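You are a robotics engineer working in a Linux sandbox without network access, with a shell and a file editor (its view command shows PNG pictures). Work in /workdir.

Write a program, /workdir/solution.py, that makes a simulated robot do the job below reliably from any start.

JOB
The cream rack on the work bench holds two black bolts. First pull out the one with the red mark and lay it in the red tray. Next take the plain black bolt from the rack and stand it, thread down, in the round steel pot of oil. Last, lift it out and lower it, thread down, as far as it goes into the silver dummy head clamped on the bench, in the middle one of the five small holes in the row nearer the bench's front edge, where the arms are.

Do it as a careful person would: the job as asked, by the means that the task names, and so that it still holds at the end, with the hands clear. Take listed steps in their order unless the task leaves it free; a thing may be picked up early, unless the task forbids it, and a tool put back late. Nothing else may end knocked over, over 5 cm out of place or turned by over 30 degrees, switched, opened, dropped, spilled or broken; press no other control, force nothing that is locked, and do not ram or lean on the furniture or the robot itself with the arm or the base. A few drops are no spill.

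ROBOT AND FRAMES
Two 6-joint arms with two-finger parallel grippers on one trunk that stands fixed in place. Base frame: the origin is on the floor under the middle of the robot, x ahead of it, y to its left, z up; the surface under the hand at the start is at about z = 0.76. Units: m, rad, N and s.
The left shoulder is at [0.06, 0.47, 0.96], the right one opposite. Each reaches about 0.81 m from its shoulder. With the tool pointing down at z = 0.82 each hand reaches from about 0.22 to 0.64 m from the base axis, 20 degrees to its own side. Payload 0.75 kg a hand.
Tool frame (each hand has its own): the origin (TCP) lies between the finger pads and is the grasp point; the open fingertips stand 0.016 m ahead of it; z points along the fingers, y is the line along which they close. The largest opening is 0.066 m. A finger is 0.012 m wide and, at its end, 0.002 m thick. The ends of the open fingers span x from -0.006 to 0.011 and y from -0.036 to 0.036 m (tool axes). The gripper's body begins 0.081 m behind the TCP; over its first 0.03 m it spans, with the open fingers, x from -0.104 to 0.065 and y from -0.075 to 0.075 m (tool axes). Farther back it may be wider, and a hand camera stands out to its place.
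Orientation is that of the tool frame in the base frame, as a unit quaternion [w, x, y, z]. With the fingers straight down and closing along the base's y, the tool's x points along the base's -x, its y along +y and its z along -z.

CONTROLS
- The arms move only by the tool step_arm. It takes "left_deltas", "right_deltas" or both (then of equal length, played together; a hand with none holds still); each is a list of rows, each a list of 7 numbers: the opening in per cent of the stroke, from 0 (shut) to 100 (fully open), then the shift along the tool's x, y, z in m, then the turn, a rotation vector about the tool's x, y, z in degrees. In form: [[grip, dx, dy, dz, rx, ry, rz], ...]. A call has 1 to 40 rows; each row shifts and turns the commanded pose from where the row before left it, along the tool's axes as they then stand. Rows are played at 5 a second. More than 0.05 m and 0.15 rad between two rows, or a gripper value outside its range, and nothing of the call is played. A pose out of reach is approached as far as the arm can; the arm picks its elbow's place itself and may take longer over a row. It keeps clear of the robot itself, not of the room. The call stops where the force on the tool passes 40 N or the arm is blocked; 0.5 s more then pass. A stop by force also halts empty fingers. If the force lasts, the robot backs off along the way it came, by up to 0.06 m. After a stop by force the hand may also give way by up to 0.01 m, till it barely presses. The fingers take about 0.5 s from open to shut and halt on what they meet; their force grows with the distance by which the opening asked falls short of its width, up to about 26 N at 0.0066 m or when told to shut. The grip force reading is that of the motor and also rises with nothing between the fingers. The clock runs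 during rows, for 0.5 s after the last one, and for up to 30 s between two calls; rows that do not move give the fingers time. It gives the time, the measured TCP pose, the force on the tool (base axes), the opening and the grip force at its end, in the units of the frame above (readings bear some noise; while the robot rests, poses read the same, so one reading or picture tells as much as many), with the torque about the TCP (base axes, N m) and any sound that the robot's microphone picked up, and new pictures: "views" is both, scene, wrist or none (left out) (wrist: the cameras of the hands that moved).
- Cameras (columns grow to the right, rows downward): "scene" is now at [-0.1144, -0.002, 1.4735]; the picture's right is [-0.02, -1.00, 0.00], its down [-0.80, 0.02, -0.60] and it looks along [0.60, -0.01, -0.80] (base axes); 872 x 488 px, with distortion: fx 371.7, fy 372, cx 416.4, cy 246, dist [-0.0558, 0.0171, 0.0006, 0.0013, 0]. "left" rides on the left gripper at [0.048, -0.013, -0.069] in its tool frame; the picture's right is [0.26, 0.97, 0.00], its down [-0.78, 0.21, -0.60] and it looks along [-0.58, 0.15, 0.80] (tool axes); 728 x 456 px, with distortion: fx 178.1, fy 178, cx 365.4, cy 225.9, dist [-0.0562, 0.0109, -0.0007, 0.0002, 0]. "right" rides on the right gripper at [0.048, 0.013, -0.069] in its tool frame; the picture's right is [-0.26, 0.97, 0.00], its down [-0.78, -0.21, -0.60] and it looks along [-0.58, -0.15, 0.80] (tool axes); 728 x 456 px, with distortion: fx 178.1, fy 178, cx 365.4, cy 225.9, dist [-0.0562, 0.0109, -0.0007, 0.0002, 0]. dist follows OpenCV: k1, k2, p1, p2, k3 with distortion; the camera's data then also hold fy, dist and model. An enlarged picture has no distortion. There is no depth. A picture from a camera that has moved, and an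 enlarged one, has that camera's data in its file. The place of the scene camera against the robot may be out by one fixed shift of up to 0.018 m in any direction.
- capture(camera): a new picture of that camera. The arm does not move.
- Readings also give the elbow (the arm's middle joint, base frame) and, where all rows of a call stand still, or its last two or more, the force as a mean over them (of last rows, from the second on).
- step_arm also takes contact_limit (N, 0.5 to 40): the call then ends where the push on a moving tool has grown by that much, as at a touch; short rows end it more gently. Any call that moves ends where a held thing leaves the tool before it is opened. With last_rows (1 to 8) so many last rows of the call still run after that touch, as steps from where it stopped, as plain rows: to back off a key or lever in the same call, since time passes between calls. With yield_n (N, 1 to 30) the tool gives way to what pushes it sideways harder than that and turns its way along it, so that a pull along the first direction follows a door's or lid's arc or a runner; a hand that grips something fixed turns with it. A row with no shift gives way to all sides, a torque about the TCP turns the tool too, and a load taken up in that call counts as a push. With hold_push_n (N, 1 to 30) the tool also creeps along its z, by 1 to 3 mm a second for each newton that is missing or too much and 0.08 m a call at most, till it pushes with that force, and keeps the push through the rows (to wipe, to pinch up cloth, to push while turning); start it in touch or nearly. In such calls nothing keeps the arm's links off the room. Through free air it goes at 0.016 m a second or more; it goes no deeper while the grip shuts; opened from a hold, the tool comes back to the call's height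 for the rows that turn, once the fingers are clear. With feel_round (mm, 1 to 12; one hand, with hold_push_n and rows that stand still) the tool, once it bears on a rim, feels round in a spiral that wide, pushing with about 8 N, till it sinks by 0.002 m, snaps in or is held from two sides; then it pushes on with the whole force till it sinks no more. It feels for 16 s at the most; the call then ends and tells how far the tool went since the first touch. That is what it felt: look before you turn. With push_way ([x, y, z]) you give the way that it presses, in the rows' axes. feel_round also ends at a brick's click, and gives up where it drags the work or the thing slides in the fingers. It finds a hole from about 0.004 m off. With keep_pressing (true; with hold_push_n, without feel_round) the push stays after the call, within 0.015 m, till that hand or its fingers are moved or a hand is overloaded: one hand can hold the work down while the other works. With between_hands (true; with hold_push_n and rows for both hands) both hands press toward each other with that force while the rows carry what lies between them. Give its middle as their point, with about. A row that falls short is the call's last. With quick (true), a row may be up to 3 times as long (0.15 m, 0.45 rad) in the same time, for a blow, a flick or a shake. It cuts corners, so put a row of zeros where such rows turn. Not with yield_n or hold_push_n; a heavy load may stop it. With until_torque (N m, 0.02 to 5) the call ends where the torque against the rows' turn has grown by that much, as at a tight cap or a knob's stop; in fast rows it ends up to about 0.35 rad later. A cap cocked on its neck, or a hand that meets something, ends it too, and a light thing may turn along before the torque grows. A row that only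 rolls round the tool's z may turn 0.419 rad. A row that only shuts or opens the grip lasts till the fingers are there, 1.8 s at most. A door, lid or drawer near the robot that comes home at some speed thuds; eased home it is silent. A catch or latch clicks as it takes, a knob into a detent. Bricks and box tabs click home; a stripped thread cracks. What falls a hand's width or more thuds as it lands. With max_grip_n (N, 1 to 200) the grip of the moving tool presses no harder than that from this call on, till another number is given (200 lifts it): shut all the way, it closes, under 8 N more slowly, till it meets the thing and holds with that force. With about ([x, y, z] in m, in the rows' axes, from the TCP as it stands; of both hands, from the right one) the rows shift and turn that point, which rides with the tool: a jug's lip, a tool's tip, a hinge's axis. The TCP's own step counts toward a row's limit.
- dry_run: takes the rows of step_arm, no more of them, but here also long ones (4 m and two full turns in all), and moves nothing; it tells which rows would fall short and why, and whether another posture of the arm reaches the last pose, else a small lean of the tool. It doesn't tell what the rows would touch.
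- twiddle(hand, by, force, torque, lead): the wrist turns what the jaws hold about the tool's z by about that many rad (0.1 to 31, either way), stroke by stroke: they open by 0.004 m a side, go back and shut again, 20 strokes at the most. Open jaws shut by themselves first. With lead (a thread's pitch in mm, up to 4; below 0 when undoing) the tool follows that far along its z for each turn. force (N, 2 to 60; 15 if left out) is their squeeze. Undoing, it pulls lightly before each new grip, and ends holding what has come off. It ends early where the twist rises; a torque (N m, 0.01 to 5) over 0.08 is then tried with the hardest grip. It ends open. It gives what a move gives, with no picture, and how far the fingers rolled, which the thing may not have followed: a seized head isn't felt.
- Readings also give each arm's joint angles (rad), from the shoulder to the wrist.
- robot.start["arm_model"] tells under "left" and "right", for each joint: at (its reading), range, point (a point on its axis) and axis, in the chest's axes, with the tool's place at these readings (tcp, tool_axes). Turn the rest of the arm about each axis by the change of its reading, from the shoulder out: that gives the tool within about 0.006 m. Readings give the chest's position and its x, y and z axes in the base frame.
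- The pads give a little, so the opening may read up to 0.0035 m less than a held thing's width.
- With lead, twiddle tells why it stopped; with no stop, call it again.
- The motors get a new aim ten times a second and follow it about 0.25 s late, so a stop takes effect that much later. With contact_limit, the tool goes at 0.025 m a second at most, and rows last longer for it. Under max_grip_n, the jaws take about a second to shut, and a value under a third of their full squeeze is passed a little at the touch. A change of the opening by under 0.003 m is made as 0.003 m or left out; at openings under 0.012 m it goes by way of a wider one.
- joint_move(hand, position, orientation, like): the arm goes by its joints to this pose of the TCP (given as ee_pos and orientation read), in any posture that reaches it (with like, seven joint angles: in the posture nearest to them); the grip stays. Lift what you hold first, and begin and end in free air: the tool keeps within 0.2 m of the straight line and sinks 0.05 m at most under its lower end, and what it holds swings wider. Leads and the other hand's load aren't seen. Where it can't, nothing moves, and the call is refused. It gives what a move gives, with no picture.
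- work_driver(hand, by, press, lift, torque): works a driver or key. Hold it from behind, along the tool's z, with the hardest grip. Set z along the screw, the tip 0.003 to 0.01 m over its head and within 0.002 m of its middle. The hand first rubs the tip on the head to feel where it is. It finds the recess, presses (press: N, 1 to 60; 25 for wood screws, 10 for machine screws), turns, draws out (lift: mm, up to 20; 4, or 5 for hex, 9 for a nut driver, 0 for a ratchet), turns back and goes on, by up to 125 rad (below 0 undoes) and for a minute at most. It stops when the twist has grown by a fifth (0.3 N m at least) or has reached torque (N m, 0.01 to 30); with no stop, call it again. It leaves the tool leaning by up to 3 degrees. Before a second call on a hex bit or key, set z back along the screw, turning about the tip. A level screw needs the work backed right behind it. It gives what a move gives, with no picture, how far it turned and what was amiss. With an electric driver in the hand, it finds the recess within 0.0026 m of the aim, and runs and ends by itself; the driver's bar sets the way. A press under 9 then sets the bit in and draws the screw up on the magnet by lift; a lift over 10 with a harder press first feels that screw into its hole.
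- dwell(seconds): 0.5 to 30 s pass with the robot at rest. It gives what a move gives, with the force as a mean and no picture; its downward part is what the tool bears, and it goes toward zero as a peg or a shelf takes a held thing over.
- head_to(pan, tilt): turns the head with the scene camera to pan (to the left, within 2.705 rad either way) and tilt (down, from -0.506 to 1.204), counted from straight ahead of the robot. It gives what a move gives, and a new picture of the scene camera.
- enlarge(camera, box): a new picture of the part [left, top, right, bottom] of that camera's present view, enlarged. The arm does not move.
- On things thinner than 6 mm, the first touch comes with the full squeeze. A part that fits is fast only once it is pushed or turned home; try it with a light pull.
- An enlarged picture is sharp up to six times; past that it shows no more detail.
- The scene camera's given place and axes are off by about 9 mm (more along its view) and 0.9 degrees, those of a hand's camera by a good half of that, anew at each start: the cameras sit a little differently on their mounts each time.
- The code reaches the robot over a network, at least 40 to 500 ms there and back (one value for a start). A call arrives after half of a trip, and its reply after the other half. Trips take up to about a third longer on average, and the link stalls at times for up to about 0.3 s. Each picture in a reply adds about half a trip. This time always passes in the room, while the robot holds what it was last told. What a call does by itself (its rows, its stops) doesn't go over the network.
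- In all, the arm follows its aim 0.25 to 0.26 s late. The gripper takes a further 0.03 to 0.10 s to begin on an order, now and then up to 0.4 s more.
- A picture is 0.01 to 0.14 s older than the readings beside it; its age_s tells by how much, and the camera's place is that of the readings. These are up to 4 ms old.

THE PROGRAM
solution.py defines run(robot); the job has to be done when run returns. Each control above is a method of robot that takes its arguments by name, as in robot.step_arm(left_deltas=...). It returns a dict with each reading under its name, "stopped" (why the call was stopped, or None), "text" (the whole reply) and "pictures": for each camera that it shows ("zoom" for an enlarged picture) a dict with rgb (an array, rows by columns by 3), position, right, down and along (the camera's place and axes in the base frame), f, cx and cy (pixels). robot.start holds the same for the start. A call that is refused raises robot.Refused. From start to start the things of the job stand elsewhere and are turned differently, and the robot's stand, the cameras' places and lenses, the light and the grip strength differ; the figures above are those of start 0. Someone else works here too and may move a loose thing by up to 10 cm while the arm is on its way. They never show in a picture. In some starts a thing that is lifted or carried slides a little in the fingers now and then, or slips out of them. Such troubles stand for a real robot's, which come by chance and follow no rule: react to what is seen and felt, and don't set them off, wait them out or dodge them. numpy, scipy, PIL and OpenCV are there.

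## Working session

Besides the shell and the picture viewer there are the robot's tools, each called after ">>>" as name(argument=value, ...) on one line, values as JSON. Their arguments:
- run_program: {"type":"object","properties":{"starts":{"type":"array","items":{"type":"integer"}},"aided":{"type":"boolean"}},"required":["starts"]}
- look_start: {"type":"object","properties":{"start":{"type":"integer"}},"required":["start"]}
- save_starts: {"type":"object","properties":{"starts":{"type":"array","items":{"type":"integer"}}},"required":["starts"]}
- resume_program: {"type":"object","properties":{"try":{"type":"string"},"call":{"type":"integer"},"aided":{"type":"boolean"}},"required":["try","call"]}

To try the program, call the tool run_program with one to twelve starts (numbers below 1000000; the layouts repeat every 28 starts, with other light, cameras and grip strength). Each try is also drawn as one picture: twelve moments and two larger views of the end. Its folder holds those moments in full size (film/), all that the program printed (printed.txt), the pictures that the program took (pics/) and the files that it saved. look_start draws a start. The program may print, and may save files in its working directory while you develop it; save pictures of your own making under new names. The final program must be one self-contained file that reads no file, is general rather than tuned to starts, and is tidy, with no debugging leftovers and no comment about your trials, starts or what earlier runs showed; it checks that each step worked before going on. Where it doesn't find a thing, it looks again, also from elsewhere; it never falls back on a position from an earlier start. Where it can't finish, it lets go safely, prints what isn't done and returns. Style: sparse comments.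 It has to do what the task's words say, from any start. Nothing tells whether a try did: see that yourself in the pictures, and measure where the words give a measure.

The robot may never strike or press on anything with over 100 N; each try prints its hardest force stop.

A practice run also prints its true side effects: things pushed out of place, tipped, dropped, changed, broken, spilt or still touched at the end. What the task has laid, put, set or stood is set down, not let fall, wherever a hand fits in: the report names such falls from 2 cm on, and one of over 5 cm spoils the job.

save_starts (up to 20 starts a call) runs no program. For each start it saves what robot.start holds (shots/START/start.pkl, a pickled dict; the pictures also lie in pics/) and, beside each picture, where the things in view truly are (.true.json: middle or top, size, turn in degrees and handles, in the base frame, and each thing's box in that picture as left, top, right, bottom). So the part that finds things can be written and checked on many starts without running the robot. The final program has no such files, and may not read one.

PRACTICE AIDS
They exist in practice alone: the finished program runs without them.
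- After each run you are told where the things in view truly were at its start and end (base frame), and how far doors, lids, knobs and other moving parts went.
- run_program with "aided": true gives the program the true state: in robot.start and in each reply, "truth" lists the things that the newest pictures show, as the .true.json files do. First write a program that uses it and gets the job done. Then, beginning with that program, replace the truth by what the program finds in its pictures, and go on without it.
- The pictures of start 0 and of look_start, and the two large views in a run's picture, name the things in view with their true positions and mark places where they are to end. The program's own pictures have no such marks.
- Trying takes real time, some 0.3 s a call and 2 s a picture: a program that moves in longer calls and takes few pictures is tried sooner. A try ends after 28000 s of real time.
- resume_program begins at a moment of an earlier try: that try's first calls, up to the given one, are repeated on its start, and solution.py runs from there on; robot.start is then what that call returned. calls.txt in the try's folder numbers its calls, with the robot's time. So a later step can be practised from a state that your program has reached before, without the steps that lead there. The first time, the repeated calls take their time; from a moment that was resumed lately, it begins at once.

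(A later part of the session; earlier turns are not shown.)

```bash
cd /workdir; grep -v -E '^#[0-9]+ +(learn|grip)' runs/029_start18/log.txt | cut -c1-200 | grep -n -E 'TROUBLE|DROP|==|search|fit_fallen|STOP' ; echo; grep -v -E '^#[0-9]+ +(learn|grip)' runs/029_start22/log.txt | cut -c1-200 | grep -n -E 'TROUBLE|DROP|==|search|fit_fallen|STOP'
```

```text
24:#74 == lay_in_tray t 129.0
25:#74 == pick_up t 129.0
33:DROP at call 85 right_deltas 23 40
34:TROUBLE the red-marked bolt slipped out of the right hand
39:#92 == search red-marked centre [382.2  50.3 901.6] tilt 85.7
40:  fit_fallen ['scene'] [10.4 18.1] [[448.0, -78.0, 765.0], [430.0, 62.0, 765.0]]
43:  fit_fallen ['scene', 'right'] [22.8 41.5] [[447.0, -79.0, 766.0], [426.0, 61.0, 770.0]]
44:#102 searched red-marked centre [436.8  -8.9 767.1] tilt 88.1 truth(#100) [439. -10. 767.] tilt 88
45:#102 == lay_in_tray t 214.7
46:#102 == pick_up t 214.7
63:#127 == stand_in_pot t 299.5
64:#127 == pick_up t 299.5
86:TROUBLE the plain bolt does not show where it was let go
91:#172 == search plain centre [ 351.  -181.8  834.8] tilt 2.5
94:  fit_fallen ['scene', 'right'] [37.2 63.1] [[355.0, -148.0, 794.0], [354.0, -278.0, 851.0]]
95:#181 searched plain centre [ 354.3 -212.6  822.4] tilt 66.4 truth(#179) [ 356. -213.  823.] tilt 65
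96:#181 == stand_in_pot t 403.4
97:#181 == pick_up t 403.4
117:#215 == set_in_head t 467.8
118:#215 == pick_up t 467.8

24:#74 == lay_in_tray t 109.8
25:#74 == pick_up t 109.8
33:#84 == hand_over t 139.8
53:#119 == stand_in_pot t 219.6
54:#119 == pick_up t 219.6
63:DROP at call 133 right_deltas 4 8
64:TROUBLE the plain bolt slipped out of the right hand
69:#140 == search plain centre [ 393.5 -258.6  925.4] tilt 0.1
72:  fit_fallen ['scene', 'right'] [13.9 58.2] None
75:  fit_fallen ['scene', 'right', 'left'] [18.6 79.5] None
76:  fit_fallen ['scene'] [12.  17.7] [[432.0, -256.0, 766.0], [434.0, -257.0, 908.0]]
79:  fit_fallen ['scene', 'right'] [15.5 46.1] [[399.0, -238.0, 769.0], [442.0, -261.0, 902.0]]
80:#165 searched plain centre [ 420.3 -249.6  835.4] tilt 20.1 truth(#163) [ 440. -262.  831.] tilt 0
81:#165 == stand_in_pot t 316.5
82:#165 == pick_up t 316.5
86:TROUBLE the plain bolt has moved by 0.029 m
92:#179 == stand_in_pot t 341.3
93:#179 == pick_up t 341.3
97:TROUBLE the plain bolt has moved by 0.028 m
104:#194 == stand_in_pot t 367.2
105:#194 == pick_up t 367.2
129:TROUBLE the pot is not in sight
134:#262 == set_in_head t 481.4
135:#262 == pick_up t 481.4
143:#273 == hand_over t 505.9
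149:#281 == pick_up t 530.5
162:TROUBLE the right hand does not get to the plain bolt
169:#305 == set_in_head t 571.5
170:#305 == pick_up t 571.5
177:STOP #315 step_arm stopped in row 9 (right hand): the held thing left the tool; the commanded pose is now the measured one
178:TROUBLE the plain bolt slipped out of the right hand
183:#322 == search plain centre [ 286.3 -347.6  831.9] tilt 87.7
184:  fit_fallen ['scene'] [18.4 29.1] [[254.0, -292.0, 765.0], [328.0, -413.0, 770.0]]
187:  fit_fallen ['scene', 'right'] [37.7 64.2] [[254.0, -291.0, 765.0], [327.0, -412.0, 771.0]]
188:#332 searched plain centre [ 290.7 -351.5  767.1] tilt 88.1 truth(#330) [ 290. -354.  767.] tilt 88
189:#332 == set_in_head t 618.8
190:#332 == pick_up t 618.8
```

```bash
cd /workdir; cut -c1-200 runs/029_start24/log.txt | grep -n -E 'TROUBLE|DROP|==|search|fit_fallen|STOP|seize' | head -120
```

```text
24:#74 == lay_in_tray t 111.9
25:#74 == pick_up t 111.9
26:#74 seize right cost 6.8 h 110.3 slant 35.0 az 70.0 [  -0.   30.  101.   72.   54. -119.]
33:#83 seized red-marked centre [ 547.  -316.7  836.8] tilt 0.9 grip h 110.0 slant 35.1 ahead 1.3 y 0.0
45:#100 == stand_in_pot t 183.0
46:#100 == pick_up t 183.0
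47:#100 seize right cost 1.7 h 96.1 slant 35.0 az 50.0 [ 12.  21. 123. -70. -32.  42.]
54:#110 seized plain centre [ 497.  -272.2  836.7] tilt 0.7 grip h 96.1 slant 35.1 ahead 0.9 y 0.0
74:#143 == set_in_head t 250.0
75:#143 == pick_up t 250.0
77:#145 seize left cost 3.0 h 110.3 slant 35.0 az -100.0 [-62.  46.  71. -67.  34.  87.]
87:#157 seized plain centre [ 281.9 -154.9  834.3] tilt 0.5 grip h 109.6 slant 35.2 ahead 2.7 y 0.0
89:DROP at call 159 left_deltas 3 20
90:TROUBLE the plain bolt slipped out of the left hand
95:#166 == search plain centre [583.8  41.2 974.1] tilt 0.4
96:  fit_fallen ['scene'] [ 6.8 27.4] None
97:  fit_fallen ['scene'] [15.1 26.8] [[283.0, -132.0, 768.0], [333.0, -265.0, 764.0]]
101:  fit_fallen ['scene', 'right'] [22.2 43.9] [[281.0, -120.0, 766.0], [277.0, -233.0, 851.0]]
102:#177 searched plain centre [ 279.3 -176.4  808.2] tilt 53.1 truth(#175) [ 279. -174.  814.] tilt 49
103:#177 == set_in_head t 324.9
104:#177 == pick_up t 324.9
105:#177 seize right cost 27.1 h 110.3 slant 35.0 az 161.4 [ 31.  32. 103.  35.  82. 143.]
114:TROUBLE the right hand did not close on the shank of the plain bolt
121:#197 == set_in_head t 368.8
122:#197 == pick_up t 368.8
123:#197 seize right cost 27.2 h 110.3 slant 35.0 az 124.5 [  22.   28.  126. -113.  -72.  -25.]
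130:#207 seized plain centre [ 270.4 -177.5  810.8] tilt 45.0 grip h 110.1 slant 34.6 ahead 1.9 y 0.0
132:#208 == hand_over t 395.7
135:#214 seize left cost 26.8 h 65.5 slant 30.0 az -79.8 [-41.  14. 116.  85. -33. -62.]
143:#225 seized plain centre [360.1  63.5 958.1] tilt 3.7 grip h 64.7 slant 29.8 ahead 0.6 y -0.0
146:#228 == hand_over t 441.8
149:#233 seize right cost 28.1 h 110.3 slant 35.0 az 100.0 [ 48.  30.  76.  58.  50. -82.]
160:#246 seized plain centre [358.7  59.8 949. ] tilt 0.8 grip h 108.8 slant 35.1 ahead 3.3 y 0.0
163:#250 == hand_over t 484.4
166:#255 seize left cost 26.7 h 65.5 slant 30.0 az -80.3 [-41.  14. 116.  85. -33. -62.]
174:#266 seized plain centre [359.8  59.6 950.5] tilt 0.6 grip h 64.5 slant 30.0 ahead 2.4 y -0.0
177:#269 == hand_over t 521.0
180:#274 seize right cost 27.6 h 110.3 slant 35.0 az 99.6 [ 48.  30.  76.  58.  50. -82.]
188:#284 seized plain centre [359.7  60.6 951.8] tilt 0.6 grip h 110.6 slant 35.7 ahead 3.5 y 0.0
191:#288 == hand_over t 557.7
194:#293 seize left cost 26.7 h 65.5 slant 30.0 az -79.8 [-41.  14. 116.  85. -33. -62.]
202:#304 seized plain centre [360.2  59.1 952. ] tilt 0.8 grip h 64.4 slant 29.9 ahead 2.6 y 0.0
205:#307 == hand_over t 594.1
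208:#312 seize right cost 27.6 h 110.3 slant 35.0 az 99.7 [ 48.  30.  76.  58.  50. -82.]
216:#322 seized plain centre [360.5  60.3 950.6] tilt 0.6 grip h 109.8 slant 35.0 ahead 3.2 y 0.0
219:#326 == hand_over t 631.0
222:#331 seize left cost 26.7 h 65.5 slant 30.0 az -79.9 [-41.  14. 116.  85. -33. -62.]
230:#342 seized plain centre [359.4  60.5 952.8] tilt 1.2 grip h 65.0 slant 30.3 ahead 1.2 y 0.0
233:#345 == hand_over t 668.6
236:#350 seize right cost 28.0 h 110.3 slant 35.0 az 100.1 [ 48.  30.  76.  58.  50. -82.]
244:#360 seized plain centre [361.6  58.6 953.6] tilt 0.7 grip h 111.2 slant 34.6 ahead 1.2 y 0.0
247:#364 == hand_over t 705.7
250:#369 seize left cost 26.8 h 65.5 slant 30.0 az -70.2 [-46.  11. 120.  68. -23. -54.]
258:#379 seized plain centre [358.8  59.6 950.1] tilt 1.1 grip h 64.8 slant 30.1 ahead 1.8 y 0.0
261:#382 == hand_over t 742.1
264:#387 seize right cost 27.8 h 110.3 slant 35.0 az 100.3 [ 48.  30.  76.  58.  50. -82.]
272:#397 seized plain centre [361.3  60.  948.8] tilt 0.7 grip h 109.6 slant 34.7 ahead 2.2 y 0.0
275:TROUBLE the plain bolt cannot be brought to its place
280:#406 == set_in_head t 790.0
281:#406 == hand_over t 790.0
284:#411 seize left cost 26.8 h 65.5 slant 30.0 az -80.5 [-41.  14. 116.  85. -33. -62.]
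292:#422 seized plain centre [361.7  60.4 956.4] tilt 0.8 grip h 65.9 slant 29.7 ahead 0.7 y -0.0
295:#425 == hand_over t 828.4
298:#430 seize right cost 27.9 h 110.3 slant 35.0 az 99.5 [ 48.  30.  76.  58.  50. -82.]
306:#440 seized plain centre [359.8  59.8 947.9] tilt 1.4 grip h 110.7 slant 34.9 ahead 3.1 y 0.0
309:#444 == hand_over t 865.6
312:#449 seize left cost 26.7 h 65.5 slant 30.0 az -80.1 [-41.  14. 116.  85. -33. -62.]
320:#460 seized plain centre [360.8  60.3 957.3] tilt 0.7 grip h 64.7 slant 30.2 ahead 0.9 y -0.0
323:#463 == hand_over t 903.0
326:#468 seize right cost 28.1 h 110.3 slant 35.0 az 99.7 [ 48.  30.  76.  58.  50. -82.]
334:#478 seized plain centre [358.6  59.  948.8] tilt 0.6 grip h 109.5 slant 34.9 ahead 1.8 y 0.0
337:#482 == hand_over t 940.1
340:#487 seize left cost 26.9 h 65.5 slant 30.0 az -80.0 [-41.  14. 116.  85. -33. -62.]
348:#498 seized plain centre [358.9  60.3 951.2] tilt 0.7 grip h 64.5 slant 30.1 ahead 0.4 y 0.0
351:#501 == hand_over t 977.4
354:#506 seize right cost 28.2 h 110.3 slant 35.0 az 100.1 [ 48.  30.  76.  58.  50. -82.]
362:#516 seized plain centre [361.4  59.8 953. ] tilt 0.9 grip h 108.7 slant 35.0 ahead 2.6 y 0.0
365:#520 == hand_over t 1014.1
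368:#525 seize left cost 26.8 h 65.5 slant 30.0 az -79.6 [-41.  14. 116.  85. -33. -62.]
376:#536 seized plain centre [359.8  61.3 951.3] tilt 0.9 grip h 64.9 slant 30.1 ahead 1.7 y -0.0
379:#539 == hand_over t 1051.7
382:#544 seize right cost 27.8 h 110.3 slant 35.0 az 99.7 [ 48.  30.  76.  58.  50. -82.]
393:#557 seized plain centre [362.   58.  958.2] tilt 0.2 grip h 111.4 slant 35.0 ahead 1.6 y 0.0
396:#561 == hand_over t 1094.3
399:#566 seize left cost 26.7 h 65.5 slant 30.0 az -80.3 [-41.  14. 116.  85. -33. -62.]
407:#577 seized plain centre [360.   60.6 946. ] tilt 3.7 grip h 63.5 slant 30.2 ahead 1.9 y -0.0
410:#580 == hand_over t 1131.6
413:#585 seize right cost 27.8 h 110.3 slant 35.0 az 100.1 [ 48.  30.  76.  58.  50. -82.]
421:#595 seized plain centre [361.   59.5 952.7] tilt 0.5 grip h 108.7 slant 35.0 ahead 3.3 y 0.0
424:TROUBLE the plain bolt cannot be brought to its place
429:#604 == set_in_head t 1177.3
```

```bash
cd /workdir; cut -c1-220 runs/029_start24/log.txt | sed -n '74,135p;420,480p'
```

```text
#143 == set_in_head t 250.0
#143 == pick_up t 250.0
#145   travel right [ 12. -29. 111.  -0.  89.   0.] [ 286. -425. 1097.]
#145 seize left cost 3.0 h 110.3 slant 35.0 az -100.0 [-62.  46.  71. -67.  34.  87.]
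#146   grip left 0.028 -> 0.0281
#148   travel left [-57.  37.  81. -70.  37.  93.] [ 289. -112.  905.]
#151 measure True [26.9 45. ] plain centre [ 282.1 -154.9  834.3] tilt 0.5 truth(#151) [ 283. -152.  835.] tilt 0
#152    ease left [ 287.1 -118.8  897.1] miss [-0.8  0.4  0.5] [-0.2 -0.3  0.1]  F [-8. 16.  4.] 
#153    glide left [ 283.3 -153.2  874.9] miss [ 0.9 -1.7  1.2] [-0.1 -0.1  0.1]  F [-9. 18.  4.] 
#154    glide left [ 288.  -118.   897.1] miss [0.1 1.3 0.6] [-0.2 -0.2 -0. ]  F [ 10. -18.  -6.] 
#155    ease left [ 288.6 -118.6  896.7] miss [0.7 0.7 0.1] [ 0.1  0.4 -0.3]  F [-10.  18.   2.] 
#156    glide left [ 281.4 -150.5  873.3] miss [-1.   1.1 -0.3] [0.1 0.  0. ]  F [-10.  19.   4.] 
#157   grip left 0 -> 0.0085
#157 seized plain centre [ 281.9 -154.9  834.3] tilt 0.5 grip h 109.6 slant 35.2 ahead 2.7 y 0.0
#158    glide left [ 281.4 -150.8  954.4] miss [-0.8  0.8 -2.5] [ 0.2  0.  -0.2] tip miss [-0.8  1.1 -2.5] F [ -1.   1. -11.] 
DROP at call 159 left_deltas 3 20
TROUBLE the plain bolt slipped out of the left hand
#162   travel left [-12. -29. 110.   0.  89.  -0.] [ 293.  419. 1100.]
#163 found tray [369.2  59.6] 58.1 [(151, [0.369, 0.063, 0.78], 59.0)]
#164 found pot [ 279.6 -154.4] 0.0 [(164, [0.283, -0.152, 0.79], -2.0)]
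#166 measure True [13.4 25. ] red-marked centre [371.4  63.6 771.1] tilt 88.1 truth(#166) [371.  67. 771.] tilt 88
#166 == search plain centre [583.8  41.2 974.1] tilt 0.4
  fit_fallen ['scene'] [ 6.8 27.4] None
  fit_fallen ['scene'] [15.1 26.8] [[283.0, -132.0, 768.0], [333.0, -265.0, 764.0]]
#171   grip right 0.066 -> 0.0659
#173   travel right [ 48.  -5. 121.   0.  54.   0.] [ 287. -227.  930.]
#177   travel right [ 12. -30. 110.  -0.  89.   0.] [ 286. -425. 1098.]
  fit_fallen ['scene', 'right'] [22.2 43.9] [[281.0, -120.0, 766.0], [277.0, -233.0, 851.0]]
#177 searched plain centre [ 279.3 -176.4  808.2] tilt 53.1 truth(#175) [ 279. -174.  814.] tilt 49
#177 == set_in_head t 324.9
#177 == pick_up t 324.9
#177 seize right cost 27.1 h 110.3 slant 35.0 az 161.4 [ 31.  32. 103.  35.  82. 143.]
#178   grip right 0.028 -> 0.0277
#180   travel right [ 27.  31.  96.  34.  89. 143.] [ 315. -218.  870.]
#183 measure True [18.3 41. ] plain centre [ 278.7 -176.   809. ] tilt 58.4 truth(#183) [ 279. -174.  814.] tilt 49
#184    ease right [ 311.6 -218.9  859.5] miss [-0.5  0.1  3.6] [0.3 0.2 0.3]  F [4. 0. 6.] 
#185    glide right [ 282.4 -208.6  830.3] miss [-0.3 -0.1 -0.6] [ 0.1  0.1 -0.1]  F [6. 2. 4.] 
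#186   grip right 0 -> 0.0
#187   grip right 0.028 -> 0.0281
#188    glide right [ 317.5 -221.1  863.1] miss [-0.9  0.8  2.8] [ 0.4 -0.   0.3]  F [-14.  -5.   2.] 
TROUBLE the right hand did not close on the shank of the plain bolt
#190   travel right [ 12. -30. 111.   0.  89.  -0.] [ 287. -425. 1097.]
#191 found tray [369.2  59.6] 58.0 [(183, [0.369, 0.063, 0.78], 59.0)]
#192 found pot [ 280.  -156.3] 0.0 [(192, [0.283, -0.153, 0.79], -3.0)]
#194 measure False [ 0.9 22. ] plain centre [ 278.7 -176.   809. ] tilt 58.4 truth(#194) [ 270. -171.  814.] tilt 49
#195 measure True [31.3 50. ] plain centre [ 270.3 -177.6  810.5] tilt 44.4 truth(#195) [ 270. -171.  814.] tilt 49
#197 measure True [13.4 25. ] red-marked centre [371.4  63.6 771.1] tilt 88.1 truth(#197) [371.  67. 771.] tilt 88
#197 == set_in_head t 368.8
#197 == pick_up t 368.8
#197 seize right cost 27.2 h 110.3 slant 35.0 az 124.5 [  22.   28.  126. -113.  -72.  -25.]
#198   grip right 0.028 -> 0.0281
#201   travel right [  14.   25.  124. -119.  -79.  -23.] [ 285. -239.  862.]
#204 measure True [19.8 36. ] plain centre [ 270.3 -177.7  810.5] tilt 44.7 truth(#204) [ 270. -171.  814.] tilt 49
#205    ease right [ 278.7 -233.7  856.8] miss [-0.8 -0.9  0.9] [-0.1 -0.1  0. ]  F [ 5. -0.  6.] 
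#206    glide right [ 258.4 -203.5  837.8] miss [-0.7 -0.4 -0.8] [-0.2  0.4  0.3]  F [3. 0. 5.] 
#207   grip right 0 -> 0.0094
#207 seized plain centre [ 270.4 -177.5  810.8] tilt 45.0 grip h 110.1 slant 34.6 ahead 1.9 y 0.0
#208    glide right [ 247.  -221.5  927.6] miss [ 0.  -0.2  0.9] [ 0.1 -0.3 -0.3] tip miss [ 0.8 -0.2  1.2] F [11.  5. -7.] 
#208 == hand_over t 395.7
#211   travel right [ 53.  24.  87.  56.  26. -68.] [360.  59. 989.]
#214 measure True [18.9 36. ] plain centre [360.7  64.1 955.7] tilt 3.4 grip h 104.9 slant 37.9 ahead 2.6 y 1.2 truth(#214) [361.  68. 952.] tilt 4
#214 seize left cost 26.8 h 65.5 slant 30.0 az -79.8 [-41.  14. 116.  85. -33. -62.]
#595   grip left 0.028 -> 0.0277
#595 seized plain centre [361.   59.5 952.7] tilt 0.5 grip h 108.7 slant 35.0 ahead 3.3 y 0.0
#596    glide left [353.  106.9 968.7] miss [-0.4  1.6 -0.9] [ 0.4  0.4 -0.3]  F [ 7. -6. -6.] 
#599   travel left [-12. -29. 110.   0.  89.  -0.] [ 294.  419. 1100.]
TROUBLE the plain bolt cannot be brought to its place
#600    glide right [ 362.5   56.7 1019.4] miss [ 1.4  0.5 -0.4] [ 0.   0.1 -0.3] tip miss [ 1.4  0.6 -0.4] F [ -0.  -1. -10.] 
#601 found tray [369.2  59.6] 58.1 [(601, [0.369, 0.063, 0.78], 59.0)]
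#602 found pot [ 279.1 -157.8] 0.0 [(602, [0.282, -0.156, 0.79], -3.0)]
#604 measure True [13.4 25. ] red-marked centre [371.4  63.6 771.1] tilt 88.1 truth(#604) [371.  67. 771.] tilt 88
#604 == set_in_head t 1177.3
#606   travel right [ 43.  48.  41.  12.  36. -13.] [ 580.   36. 1006.]
#609 measure True [21.6 32. ] plain centre [581.5  38.9 965.6] tilt 0.6 grip h 111.6 slant 36.0 ahead 2.4 y 0.4 truth(#609) [583.  44. 967.] tilt 1
#610    ease right [580.8  37.3 990.9] miss [ 0.1  0.1 -2.8] [-0.4  0.1 -0. ] tip miss [-0.1 -0.6 -2.8] F [6. 4. 6.] 
#611    ease right [579.1  37.8 992.1] miss [-1.5  0.6 -1.5] [-0.  -0.1  0. ] tip miss [-1.3  0.6 -1.5] F [5. 4. 7.] 
#612    ease right [580.5  37.5 993. ] miss [-0.2  0.3 -0.6] [-0.1 -0.  -0. ] tip miss [-0.1  0.1 -0.6] F [6. 4. 6.] 
#615   learn scene True
#615   learn right True
#615 measure True [21. 31.] plain centre [582.7  39.2 952.3] tilt 0.1 grip h 111.2 slant 36.0 ahead 2.2 y -0.1 truth(#615) [583.  45. 953.] tilt 1
#616    glide right [580.5  37.4 974.7] miss [ 0.2 -0.4 -2.7] [-0.   0.2  0. ] tip miss [-0.2 -0.5 -2.7] F [8. 5. 6.] 
#617    glide right [581.2  37.5 945.9] miss [ 0.9 -0.3  0.6] [-0.2  0.  -0.1] tip miss [ 0.9 -0.7  0.6] F [6. 4. 4.] 
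#618    glide right [579.9  37.5 915.4] miss [-0.4 -0.3  0.1] [-0.1  0.2 -0. ] tip miss [-0.8 -0.5  0.1] F [6. 4. 5.] 
#619    glide right [579.5  38.2 893.5] miss [-0.8  0.3  0.9] [-0.   0.2  0.3] tip miss [-1.1  0.3  0.9] F [5. 4. 4.] 
#620   grip right 0.028 -> 0.0277
#622   grip right 0.036 -> 0.0356
#623    glide right [554.6   8.  925.2] miss [0.6 1.5 4.7] [ 0.3 -0.2  0.2]  F [19. 17. -4.] 
#625   travel right [ 12. -30. 111.   0.  89.   0.] [ 286. -424. 1096.]
#627 measure True [5.3 7. ] plain centre [582.4  39.5 840.2] tilt 0.1 truth(#627) [582.  45. 843.] tilt 0
#628 found tray [369.4  59.5] 58.1 [(615, [0.369, 0.063, 0.78], 59.0)]
#629 found pot [ 279.2 -158. ] 0.0 [(629, [0.282, -0.156, 0.79], -3.0)]
#631 measure True [5.3 7. ] plain centre [582.5  39.5 840.3] tilt 0.1 truth(#631) [582.  45. 843.] tilt 0
#633 measure True [13.3 25. ] red-marked centre [371.5  63.6 771.1] tilt 88.1 truth(#633) [371.  67. 771.] tilt 88
#634 found tray [369.4  59.5] 58.1 [(615, [0.369, 0.063, 0.78], 59.0)]
#635 found pot [ 279.2 -157.9] 0.0 [(635, [0.282, -0.156, 0.79], -3.0)]
#637 measure True [5.3 7. ] plain centre [582.5  39.5 840.3] tilt 0.1 truth(#637) [582.  45. 843.] tilt 0
#639 measure True [13.4 25. ] red-marked centre [371.6  63.6 771.1] tilt 88.1 truth(#639) [371.  67. 771.] tilt 88
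```

```bash
cd /workdir; cut -c1-220 runs/029_start22/log.txt | sed -n '95,225p'
```

```text
#166   grip right 0.028 -> 0.0277
#168   travel right [ 37.   4. 117. -16.  40.  58.] [ 408. -256.  913.]
#171 measure True [17.7 40. ] plain centre [ 434.3 -256.7  829.6] tilt 10.2 truth(#171) [ 440. -262.  831.] tilt 0
TROUBLE the plain bolt has moved by 0.029 m
#173   travel right [ 12. -29. 111.   0.  89.   0.] [ 289. -417. 1100.]
#174 found tray [330.1 203.4] -24.4 [(174, [0.33, 0.201, 0.78], 156.0)]
#175 found pot [ 393.8 -259.5] 0.0 [(175, [0.394, -0.263, 0.79], -162.0)]
#177 measure True [12.6 25. ] plain centre [ 432.5 -255.7  829.8] tilt 9.8 truth(#177) [ 440. -262.  831.] tilt 0
#179 measure True [11.3 25. ] red-marked centre [330.8 206.1 771.1] tilt 88.1 truth(#179) [327. 205. 771.] tilt 88
#179 == stand_in_pot t 341.3
#179 == pick_up t 341.3
#179 seize right cost 1.7 h 103.1 slant 50.0 az -1.9 [ 38.  13. 120. -43.  29.  82.]
#180   grip right 0.028 -> 0.0277
#182   travel right [ 42.   5. 122. -38.  35.  78.] [ 408. -257.  904.]
#185 measure True [15. 22.] plain centre [ 441.5 -260.6  831.2] tilt 4.5 truth(#185) [ 440. -262.  831.] tilt 0
TROUBLE the plain bolt has moved by 0.028 m
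#186    glide right [ 382.2 -254.5  948. ] miss [-0.4  1.6  0.7] [-0.1  0.5 -0.2]  F [  1.  -1. -11.] 
#188   travel right [ 12. -30. 111.   0.  89.   0.] [ 289. -417. 1099.]
#189 found tray [330.1 203.4] -24.4 [(189, [0.33, 0.201, 0.78], 156.0)]
#190 found pot [ 392.1 -260.5] 0.0 [(190, [0.394, -0.263, 0.79], -162.0)]
#192 measure True [11.4 16. ] plain centre [ 442.2 -260.8  831.3] tilt 4.2 truth(#192) [ 440. -262.  831.] tilt 0
#194 measure True [11.4 25. ] red-marked centre [331.2 206.  771.1] tilt 88.1 truth(#194) [327. 205. 771.] tilt 88
#194 == stand_in_pot t 367.2
#194 == pick_up t 367.2
#194 seize right cost 1.6 h 96.1 slant 35.0 az 49.6 [ 17.  16. 135. -52. -34.  22.]
#195   grip right 0.028 -> 0.0277
#197   travel right [ 12.   6. 142. -64. -36.  30.] [ 413. -292.  887.]
#200 measure True [17.8 30. ] plain centre [ 439.7 -259.6  830. ] tilt 0.4 truth(#200) [ 440. -262.  831.] tilt 0
#201    ease right [ 414.5 -286.7  876.4] miss [-4.5  0.4 -1.7] [0.2 0.5 0.3]  F [-11.  -4.   4.] 
#202    glide right [ 437.5 -261.6  854.7] miss [-1.4 -0.6 -0.4] [-0.   0.3  0.3]  F [-12.  -5.   6.] 
#203   grip right 0 -> 0.0087
#203 seized plain centre [ 439.3 -259.3  830. ] tilt 0.4 grip h 95.8 slant 35.2 ahead 1.7 y -0.0
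#204    glide right [ 434.9 -258.9  943.2] miss [-0.4  0.8  0.9] [-0.1  0.1  0.1] tip miss [-0.5  0.7  0.9] F [ -2.  -2. -10.] 
#206   travel right [ 15.  -6. 137. -96. -36.  67.] [ 391. -262.  952.]
#209 measure True [18.8 33. ] plain centre [ 392.4 -259.4  927.2] tilt 1.1 grip h 95.6 slant 35.0 ahead 2.2 y -0.9 truth(#209) [ 392. -262.  928.] tilt 2
#210 found pot [ 392.5 -261. ] 0.0 [(210, [0.393, -0.263, 0.79], -162.0)]
#211    glide right [ 391.2 -264.1  883.7] miss [ 0.1 -0.8 -0.9] [-0.2 -0.2 -0.1] tip miss [ 0.4 -1.1 -0.9] F [3. 2. 7.] 
#212    ease right [ 391.1 -262.8  873.1] miss [-0.1  0.5  1.4] [ 0.4 -0.2 -0.1] tip miss [0.2 1.2 1.4] F [4. 1. 6.] 
#213    ease right [ 389.7 -262.2  871.7] miss [-1.5  1.1  0.1] [0.2 0.  0.2] tip miss [-1.5  1.4  0.1] F [1. 1. 4.] 
#214    ease right [ 391.9 -263.2  870.5] miss [ 0.8  0.1 -1.2] [ 0.  -0.1  0.1] tip miss [ 0.9  0.1 -1.2] F [3. 0. 6.] 
#217 measure True [15.2 31. ] plain centre [ 392.6 -260.8  849.2] tilt 0.1 grip h 92.0 slant 35.0 ahead 2.1 y -0.5 truth(#217) [ 393. -263.  847.] tilt 1
#218    glide right [ 392.1 -262.8  858. ] miss [0.5 0.7 2. ] [ 0.1 -0.2  0.1] tip miss [0.9 0.8 2. ] F [2. 1. 8.] 
#219   grip right 0.0125 -> 0.0129
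#223 measure True [11.7 23. ] plain centre [ 393.8 -260.9  835. ] tilt 0.2 truth(#223) [ 394. -263.  835.] tilt 0
#224   grip right 0.028 -> 0.0277
#225    glide right [ 372.3 -297.7  887.6] miss [1.4 0.8 1.3] [ 0.1 -0.8  0. ]  F [13.  4. -9.] 
#229   travel right [ 12. -30. 111.  -1.  89.   1.] [ 289. -419. 1100.]
#236   grip left 0.066 -> 0.0654
#238   travel left [-55.  21.  69.   0.  79.  -0.] [ 348.   64. 1016.]
#242   travel left [-12. -29. 111.  -0.  89.   0.] [ 289.  423. 1095.]
#243   grip right 0.066 -> 0.0657
#245   travel right [58. 31. 53. -0. 86.  1.] [ 350.  -14. 1017.]
#249   travel right [ 12. -30. 110.  -0.  89.   1.] [ 289. -418. 1102.]
TROUBLE the pot is not in sight
#250 found tray [330.1 203.4] -24.5 [(250, [0.33, 0.201, 0.78], 156.0)]
#258 found pot [ 393.7 -261.2] 0.0 [(258, [0.393, -0.263, 0.79], -162.0)]
#260 measure True [12.9 22. ] plain centre [ 392.6 -260.   834.9] tilt 0.2 truth(#260) [ 394. -263.  835.] tilt 0
#262 measure True [11.6 25. ] red-marked centre [331.7 205.7 771.1] tilt 88.1 truth(#262) [327. 205. 771.] tilt 88
#262 == set_in_head t 481.4
#262 == pick_up t 481.4
#262 seize right cost 10.8 h 67.4 slant 45.0 az 150.1 [  17.   40.   87.   31.   88. -144.]
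#263   grip right 0.028 -> 0.0277
#266   travel right [  14.   39.   79.   28.   96. -140.] [ 423. -280.  869.]
#269 measure True [21.9 44. ] plain centre [ 394.  -261.2  837.3] tilt 5.5 truth(#269) [ 394. -263.  835.] tilt 0
#270    ease right [ 417.6 -277.1  867.4] miss [ 0.1 -2.1  2.7] [-0.8 -0.2 -0.4]  F [5. 0. 5.] 
#271    glide right [ 395.9 -262.7  835.7] miss [ 0.4 -0.6  1.9] [-0.1  0.1  0.3]  F [ 6. -0.  6.] 
#272   grip right 0 -> 0.0087
#272 seized plain centre [ 393.8 -261.6  837.3] tilt 5.5 grip h 68.8 slant 44.9 ahead 1.3 y -0.0
#273    glide right [ 394.4 -262.9  921.4] miss [-1.1 -0.4  2. ] [-0.1 -0.2  0.2] tip miss [-0.9 -0.5  2. ] F [ -3.  -2. -10.] 
#273 == hand_over t 505.9
#276   travel right [  1.  17. 133.  41.  62.  31.] [ 289. -348.  824.]
#277    ease right [ 287.5 -347.8  814.4] miss [-1.4  0.2 -0.9] [ 0.   0.6 -0.2] tip miss [-1.2  0.3 -0.5] F [-12.   0.   6.] 
#278    glide right [ 287.8 -348.3  775.5] miss [-1.1 -0.3  0.3] [-0.1  0.1 -0.1] tip miss [-1.  -0.2  0.2] F [-8. -2.  8.] 
#279   grip right 0.018 -> 0.0179
#280    glide right [ 306.1 -377.6  812.7] miss [1.1 0.1 0.8] [ 0.2 -0.3 -0.1]  F [ -5.   2. -10.] 
#281    glide right [ 306.3 -377.2  852.1] miss [ 0.2  0.4 -0.6] [0.2 0.1 0.1]  F [ -4.   1. -11.] 
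#281 == pick_up t 530.5
#281 seize right cost 12.4 h 67.4 slant 45.0 az 120.1 [  1.  27. 132.  46.  56.  23.]
#282   grip right 0.028 -> 0.0277
#284   travel right [ -4.  21. 129.  38.  63.  29.] [ 304. -376.  812.]
#287 measure True [30.5 50. ] plain centre [ 287.7 -344.6  767.1] tilt 88.1 truth(#287) [ 288. -347.  767.] tilt 88
#288    ease right [ 300.5 -364.3  797. ] miss [ 0.3  0.5 -0.6] [-0.1 -0.2 -0.3]  F [ 4. -2.  6.] 
#289    glide right [ 290.2 -345.4  773.2] miss [ 4.3 -3.9  4.8] [ 0.4 -0.2  0. ]  F [ 14. -15.  24.] 
#290    glide right [ 299.7 -363.9  798.2] miss [-0.5  0.9  0.6] [ 0.2  0.  -0.2]  F [ -4.   3. -10.] 
#291    ease right [ 298.9 -361.9  795.4] miss [-1.3  2.9 -2.2] [0.1 0.  0.4]  F [ 6. -2.  6.] 
#292    glide right [ 288.3 -344.4  773.2] miss [ 2.4 -2.9  4.8] [0.2 0.  0. ]  F [ 12. -16.  28.] 
#293    glide right [ 300.6 -365.1  797.5] miss [ 0.5 -0.3 -0.1] [-0.4 -0.1  0.3]  F [ -5.   2. -10.] 
#294    ease right [ 297.1 -360.9  793.2] miss [-3.1  3.9 -4.4] [0.1 0.3 0.2]  F [ 6. -1.  5.] 
#295    glide right [ 288.3 -345.9  773.3] miss [ 2.4 -4.4  4.9] [ 0.3  0.  -0.3]  F [ 13. -17.  28.] 
#296    glide right [ 300.1 -365.9  797.7] miss [-0.  -1.1  0.1] [ 0.4  0.2 -0. ]  F [ -5.   2. -10.] 
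TROUBLE the right hand does not get to the plain bolt
#297    glide right [ 318.5 -394.4  834.3] miss [0.4 0.8 0.3] [-0.2  0.1 -0.2]  F [ -4.   2. -10.] 
#299   travel right [ 12. -29. 110.   0.  89.  -0.] [ 290. -416. 1100.]
#300 found tray [330.2 203.4] -24.4 [(300, [0.33, 0.201, 0.78], 156.0)]
#301 found pot [ 392.1 -261.2] 0.0 [(301, [0.393, -0.263, 0.79], -162.0)]
#303 measure True [15.5 25. ] plain centre [ 288.  -344.4  767.1] tilt 88.1 truth(#303) [ 288. -347.  767.] tilt 88
#305 measure True [11.7 25. ] red-marked centre [332.1 205.3 771.1] tilt 88.1 truth(#305) [327. 205. 771.] tilt 88
#305 == set_in_head t 571.5
#305 == pick_up t 571.5
#305 seize right cost 6.0 h 116.0 slant 30.0 az 121.1 [  1.  20. 132.  33.  48.  33.]
#306   grip right 0.02 -> 0.0198
#308   travel right [ -2.  13. 129.  27.  56.  38.] [ 321. -403.  822.]
#311 measure True [30.5 50. ] plain centre [ 287.6 -344.4  767.1] tilt 88.1 truth(#311) [ 288. -347.  767.] tilt 88
#312    ease right [ 318.3 -395.6  809.8] miss [-2.2  3.1 -4.5] [0.2 0.2 0.4]  F [ 5. -1.  7.] 
#313    glide right [ 309.1 -382.8  778.4] miss [-1.7 -0.2 -0.6] [0.1 0.2 0.2]  F [ 6. -2.  6.] 
#314   grip right 0 -> 0.0087
#314 seized plain centre [ 285.8 -345.5  767.1] tilt 88.1 grip h 114.8 slant 30.2 ahead 8.3 y 0.0
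STOP #315 step_arm stopped in row 9 (right hand): the held thing left the tool; the commanded pose is now the measured one
TROUBLE the plain bolt slipped out of the right hand
#318   travel right [ 12. -30. 111.   0.  89.   0.] [ 289. -417. 1101.]
#319 found tray [330.2 203.4] -24.4 [(319, [0.33, 0.201, 0.78], 156.0)]
#320 found pot [ 394.5 -259.6] 0.0 [(320, [0.393, -0.263, 0.79], -162.0)]
#322 measure True [11.4 25. ] red-marked centre [332.3 205.3 771.1] tilt 88.1 truth(#322) [327. 205. 771.] tilt 88
#322 == search plain centre [ 286.3 -347.6  831.9] tilt 87.7
  fit_fallen ['scene'] [18.4 29.1] [[254.0, -292.0, 765.0], [328.0, -413.0, 770.0]]
#326   grip right 0.066 -> 0.0661
#328   travel right [ 27. -32. 134.   0.  67.  -0.] [ 256. -367.  983.]
#332   travel right [ 12. -29. 111.   0.  89.   0.] [ 291. -416. 1100.]
  fit_fallen ['scene', 'right'] [37.7 64.2] [[254.0, -291.0, 765.0], [327.0, -412.0, 771.0]]
#332 searched plain centre [ 290.7 -351.5  767.1] tilt 88.1 truth(#330) [ 290. -354.  767.] tilt 88
#332 == set_in_head t 618.8
#332 == pick_up t 618.8
#332 seize right cost 6.0 h 116.0 slant 30.0 az 121.2 [ -0.  21. 131.  32.  48.  33.]
#333   grip right 0.02 -> 0.0198
#335   travel right [ -3.  14. 128.  26.  57.  38.] [ 326. -410.  822.]
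#338 measure True [30.5 50. ] plain centre [ 289.8 -351.9  767.1] tilt 88.1 truth(#338) [ 290. -354.  767.] tilt 88
#339    ease right [ 322.6 -404.8  813.6] miss [ 0.1  1.5 -0.7] [ 0.1  0.  -0.3]  F [ 4. -2.  7.] 
#340    glide right [ 313.6 -389.3  779. ] miss [ 0.8  0.9 -0. ] [-0.1 -0.1  0. ]  F [ 6. -2.  6.] 
#341   grip right 0 -> 0.0084
#341 seized plain centre [ 290.7 -351.4  767.1] tilt 88.1 grip h 115.1 slant 29.9 ahead 8.9 y -0.0
#342    glide right [ 314.5 -390.7  861.3] miss [ 0.6 -0.6 -0.8] [-0.1 -0.  -0. ] tip miss [ 0.7 -0.6 -0.9] F [ -3.   2. -12.] 
```

```bash
cd /workdir; cut -c1-220 runs/029_start18/log.txt | sed -n '70,135p'
```

```text
#127 == pick_up t 299.5
#129   travel left [-12. -29. 111.   0.  89.  -0.] [ 284.  419. 1098.]
#129 seize right cost 1.8 h 103.1 slant 50.0 az 58.9 [ 21.  22. 108.  57.  28. -86.]
#130   grip right 0.028 -> 0.0278
#132   travel right [ 19.  14. 113.  48.  31. -81.] [ 479. -247.  907.]
#135 measure True [18.7 30. ] plain centre [ 498.4 -217.5  836.6] tilt 1.0 truth(#135) [ 500. -218.  837.] tilt 0
#136    ease right [ 483.9 -241.5  900. ] miss [0.7 0.1 0.8] [ 0.1 -0.4 -0.1]  F [-12.  -6.   4.] 
#137    glide right [ 496.4 -219.   868.5] miss [-0.2  0.5 -0.2] [ 0.1  0.1 -0.2]  F [-12.  -6.   4.] 
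#138   grip right 0 -> 0.0091
#138 seized plain centre [ 498.3 -217.4  836.6] tilt 0.9 grip h 103.0 slant 50.0 ahead 0.5 y -0.0
#139    glide right [ 497.9 -218.5  950.5] miss [ 1.1 -0.9 -0.1] [-0.3  0.1 -0.2] tip miss [ 1.  -1.4 -0.1] F [  1.   0. -10.] 
#141   travel right [ 30.   3. 117.  45.  49. -89.] [ 354. -181.  956.]
#144 measure True [18.2 31. ] plain centre [ 353.5 -179.3  922.4] tilt 1.2 grip h 104.3 slant 49.2 ahead 1.7 y 0.1 truth(#144) [ 356. -180.  924.] tilt 1
#145 found pot [ 350.8 -180.9] 0.0 [(145, [0.353, -0.182, 0.79], -35.0)]
#146    glide right [ 350.1 -184.2  891. ] miss [-1.  -0.7 -2.2] [-0.4  0.1  0.2] tip miss [-1.3 -1.4 -2.3] F [0. 1. 5.] 
#147    ease right [ 350.5 -183.5  880. ] miss [-0.7  0.  -0.2] [ 0.2 -0.   0.1] tip miss [-0.7  0.4 -0.2] F [2. 2. 6.] 
#150 measure True [16. 31.] plain centre [ 349.8 -181.7  844.3] tilt 1.6 grip h 106.4 slant 50.5 ahead 0.6 y 1.0 truth(#150) [ 352. -182.  848.] tilt 1
#151    ease right [ 350.3 -181.5  882.1] miss [-0.8  0.4 -0.3] [-0.3  0.   0.2] tip miss [-0.8 -0.1 -0.3] F [ 1. -0.  6.] 
#154 measure True [15.1 32. ] plain centre [ 350.  -180.9  841.8] tilt 0.2 grip h 110.9 slant 50.6 ahead 0.6 y 0.8 truth(#154) [ 352. -181.  850.] tilt 1
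#155    glide right [ 350.5 -182.2  876.4] miss [-0.4 -0.4  1.6] [-0.1  0.1  0.1] tip miss [-0.7 -0.7  1.6] F [2. 1. 7.] 
#156   grip right 0.0125 -> 0.0131
#160 measure True [14.8 31. ] plain centre [ 351.  -181.8  834.8] tilt 2.5 truth(#160) [ 353. -182.  835.] tilt 1
#161   grip right 0.028 -> 0.0285
#162    glide right [ 351.9 -214.4  914.2] miss [1.5 1.4 1.4] [ 0.4 -0.6 -0.1]  F [12.  7. -6.] 
#163 found pot [ 349.4 -180.6] 0.0 [(163, [0.353, -0.182, 0.79], -34.0)]
#166 measure False [ 6.  29.6] plain centre [ 351.  -181.8  834.8] tilt 2.5 truth(#166) [ 356. -213.  823.] tilt 65
TROUBLE the plain bolt does not show where it was let go
#168   travel right [ 12. -29. 110.   0.  89.  -0.] [ 287. -419. 1099.]
#169 found tray [355.1  67.3] -75.4 [(166, [0.357, 0.066, 0.78], -75.0)]
#170 found pot [ 350.7 -180.4] 0.0 [(170, [0.353, -0.182, 0.79], -34.0)]
#172 measure True [13.7 25. ] red-marked centre [357.2  66.2 771.1] tilt 88.1 truth(#172) [359.  65. 771.] tilt 88
#172 == search plain centre [ 351.  -181.8  834.8] tilt 2.5
#175   grip right 0.066 -> 0.0659
#177   travel right [ 45.  -1. 104.   0.  67.   0.] [ 326. -203.  998.]
#181   travel right [ 12. -29. 110.   0.  89.  -0.] [ 286. -419. 1099.]
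  fit_fallen ['scene', 'right'] [37.2 63.1] [[355.0, -148.0, 794.0], [354.0, -278.0, 851.0]]
#181 searched plain centre [ 354.3 -212.6  822.4] tilt 66.4 truth(#179) [ 356. -213.  823.] tilt 65
#181 == stand_in_pot t 403.4
#181 == pick_up t 403.4
#181 seize right cost 1.5 h 110.3 slant 35.0 az 54.4 [ 35.  10. 125.   9.  32. 113.]
#182   grip right 0.028 -> 0.028
#184   travel right [ 34.   1. 124.   5.  41. 114.] [ 346. -259.  890.]
#187 measure True [24.5 45. ] plain centre [ 355.4 -215.2  821.5] tilt 66.2 truth(#187) [ 356. -213.  823.] tilt 65
#188    ease right [ 348.5 -257.9  880.7] miss [-0.1 -0.2  1.6] [ 0.1 -0.  -0.1]  F [ 2. -1.  8.] 
#189    glide right [ 355.2 -250.2  840.3] miss [ 0.7 -0.3  0. ] [ 0.3  0.  -0.1]  F [2. 0. 8.] 
#190   grip right 0 -> 0.0088
#190 seized plain centre [ 354.9 -215.3  821.4] tilt 66.1 grip h 110.1 slant 35.2 ahead 1.3 y 0.0
#191    glide right [ 353.4 -262.2  891.7] miss [-0.9 -1.8 -1.1] [ 0.4  0.3 -0.3] tip miss [-0.7 -1.5 -0.5] F [ -0.   1. -13.] 
#193   travel right [  31.   -5.  133. -101.  -32.   74.] [ 349. -183.  963.]
#196 measure True [21.4 33. ] plain centre [ 349.7 -181.5  922. ] tilt 2.8 grip h 111.9 slant 32.8 ahead 2.5 y 0.2 truth(#196) [ 352. -182.  923.] tilt 2
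#197 found pot [ 351.2 -180.2] 0.0 [(197, [0.354, -0.181, 0.79], -35.0)]
#198    glide right [ 350.6 -184.2  898.2] miss [ 0.2 -1.1 -2.8] [-0.3  0.   0.3] tip miss [ 0.1 -1.7 -2.8] F [1. 2. 6.] 
#199    ease right [ 348.8 -182.2  887.6] miss [-1.6  0.9 -0.4] [-0.1  0.2 -0. ] tip miss [-1.9  0.6 -0.4] F [1. 2. 7.] 
#200    ease right [ 349.8 -183.5  888. ] miss [-0.6 -0.4  0.1] [-0.1 -0.1  0.2] tip miss [-0.5 -0.7  0.1] F [0. 2. 6.] 
#203 measure True [20.1 33. ] plain centre [ 349.8 -181.1  842.1] tilt 1.0 grip h 116.7 slant 33.9 ahead 1.3 y 0.8 truth(#203) [ 352. -182.  848.] tilt 1
#204    glide right [ 351.6 -181.5  881.7] miss [0.3 0.3 0.9] [ 0.1  0.1 -0.1] tip miss [0.1 0.6 1. ] F [-8. -8.  4.] 
#205   grip right 0.0125 -> 0.0133
#209 measure True [16.4 32. ] plain centre [ 352.6 -179.6  835.7] tilt 0.8 truth(#209) [ 355. -180.  838.] tilt 0
#210   grip right 0.028 -> 0.0283
#211    glide right [ 338.3 -219.3  909.3] miss [-0.3  0.5 -0.7] [-0.4  0.1 -0. ]  F [10.  6. -9.] 
#212 found pot [ 352.2 -178.9] 0.0 [(212, [0.354, -0.181, 0.79], -35.0)]
#215 measure True [23.3 46. ] plain centre [ 353.3 -179.1  835.7] tilt 0.6 truth(#215) [ 355. -180.  836.] tilt 0
#215 == set_in_head t 467.8
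#215 == pick_up t 467.8
#217   travel right [ 12. -29. 110.   0.  89.  -0.] [ 288. -419. 1099.]
#217 seize left cost 3.8 h 110.3 slant 35.0 az -89.7 [-59.  55.  54. -53.  32.  68.]
```

```bash
cd /workdir; cat tmp/t_p.py dev/mont.py dev/ed.py; ls runs/029_start18 runs/029_start18/pics | head -40
```

```text
import sys; sys.path[:0]=['/workdir/dev','/workdir/tmp']
from post import *; from draw import draw
def probs(run):
    f=open(f'/workdir/runs/{run}/probs.pkl','rb'); out=[]
    try:
        while True: out.append(pickle.load(f))
    except EOFError: return out
if __name__=='__main__':
    P={p['n']:p for p in probs(sys.argv[1])}
    p=P[int(sys.argv[2])]
    sp=Handler.HELD if p['held'] else p['spread']
    T=measure_bolt(p['views'],p['prior'],sp); print(measure_bolt.last,deg(T[:3,2]),deg(p['prior'][:3,2]),p['truth'])
    draw(p['views'],[T,p['prior']])
import sys
sys.path.insert(0,'/workdir/dev')
from PIL import Image, ImageDraw
import wrap, numpy as np
def grid(ims,cols=2,out='/workdir/tmp/m.png',size=(728,456),labels=None):
    w,h=size; m=Image.new('RGB',(cols*w,-(-len(ims)//cols)*h))
    for i,im in enumerate(ims):
        im=Image.fromarray(im)
        if im.size[0]<800 and im.size[1]==456: im=im.rotate(180)
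        im=im.resize(size,Image.LANCZOS)
        if labels: ImageDraw.Draw(im).text((4,4),str(labels[i]),fill=(255,255,0))
        m.paste(im,((i%cols)*w,(i//cols)*h))
    m.save(out)
def pic(calls,n): return list(calls[int(n)-1][2]['pictures'].values())[0]
if __name__=='__main__':
    s,calls=wrap.load(sys.argv[1]); calls=[c for c in calls if isinstance(c[2],dict)]
    ns=sys.argv[2:]
    grid([np.asarray(pic(calls,n)['rgb']) for n in ns],labels=ns,cols=2 if len(ns)<7 else 3,size=(728,456) if len(ns)<7 else (560,350))
def sub(f,a,b):
    f='/workdir/src/'+f; s=open(f).read(); assert s.count(a)==1,(f,a,s.count(a)); open(f,'w').write(s.replace(a,b))
def cut(f,a,b,new):
    f='/workdir/src/'+f; s=open(f).read(); assert s.count(a)==1,(f,a,s.count(a)); i=s.index(a); j=s.index(b,i+1) if b else len(s); open(f,'w').write(s[:i]+new+s[j:])
runs/029_start18:
calls.pkl
calls.txt
film
film.png
log.txt
pics
printed.txt
probs.pkl
solution.py

runs/029_start18/pics:
000_left.json
000_left.png
000_right.json
000_right.png
000_scene.json
000_scene.png
009_scene.json
009_scene.png
010_zoom.json
010_zoom.png
011_zoom.json
011_zoom.png
012_zoom.json
012_zoom.png
017_right.json
017_right.png
022_right.json
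022_right.png
027_right.json
027_right.png
032_right.json
032_right.png
037_right.json
037_right.png
042_right.json
042_right.png
047_right.json
047_right.png
```

```bash
cd /workdir; python dev/mont.py 029_start18 153 154 159 160 165 166
```

```text
(no output)
```

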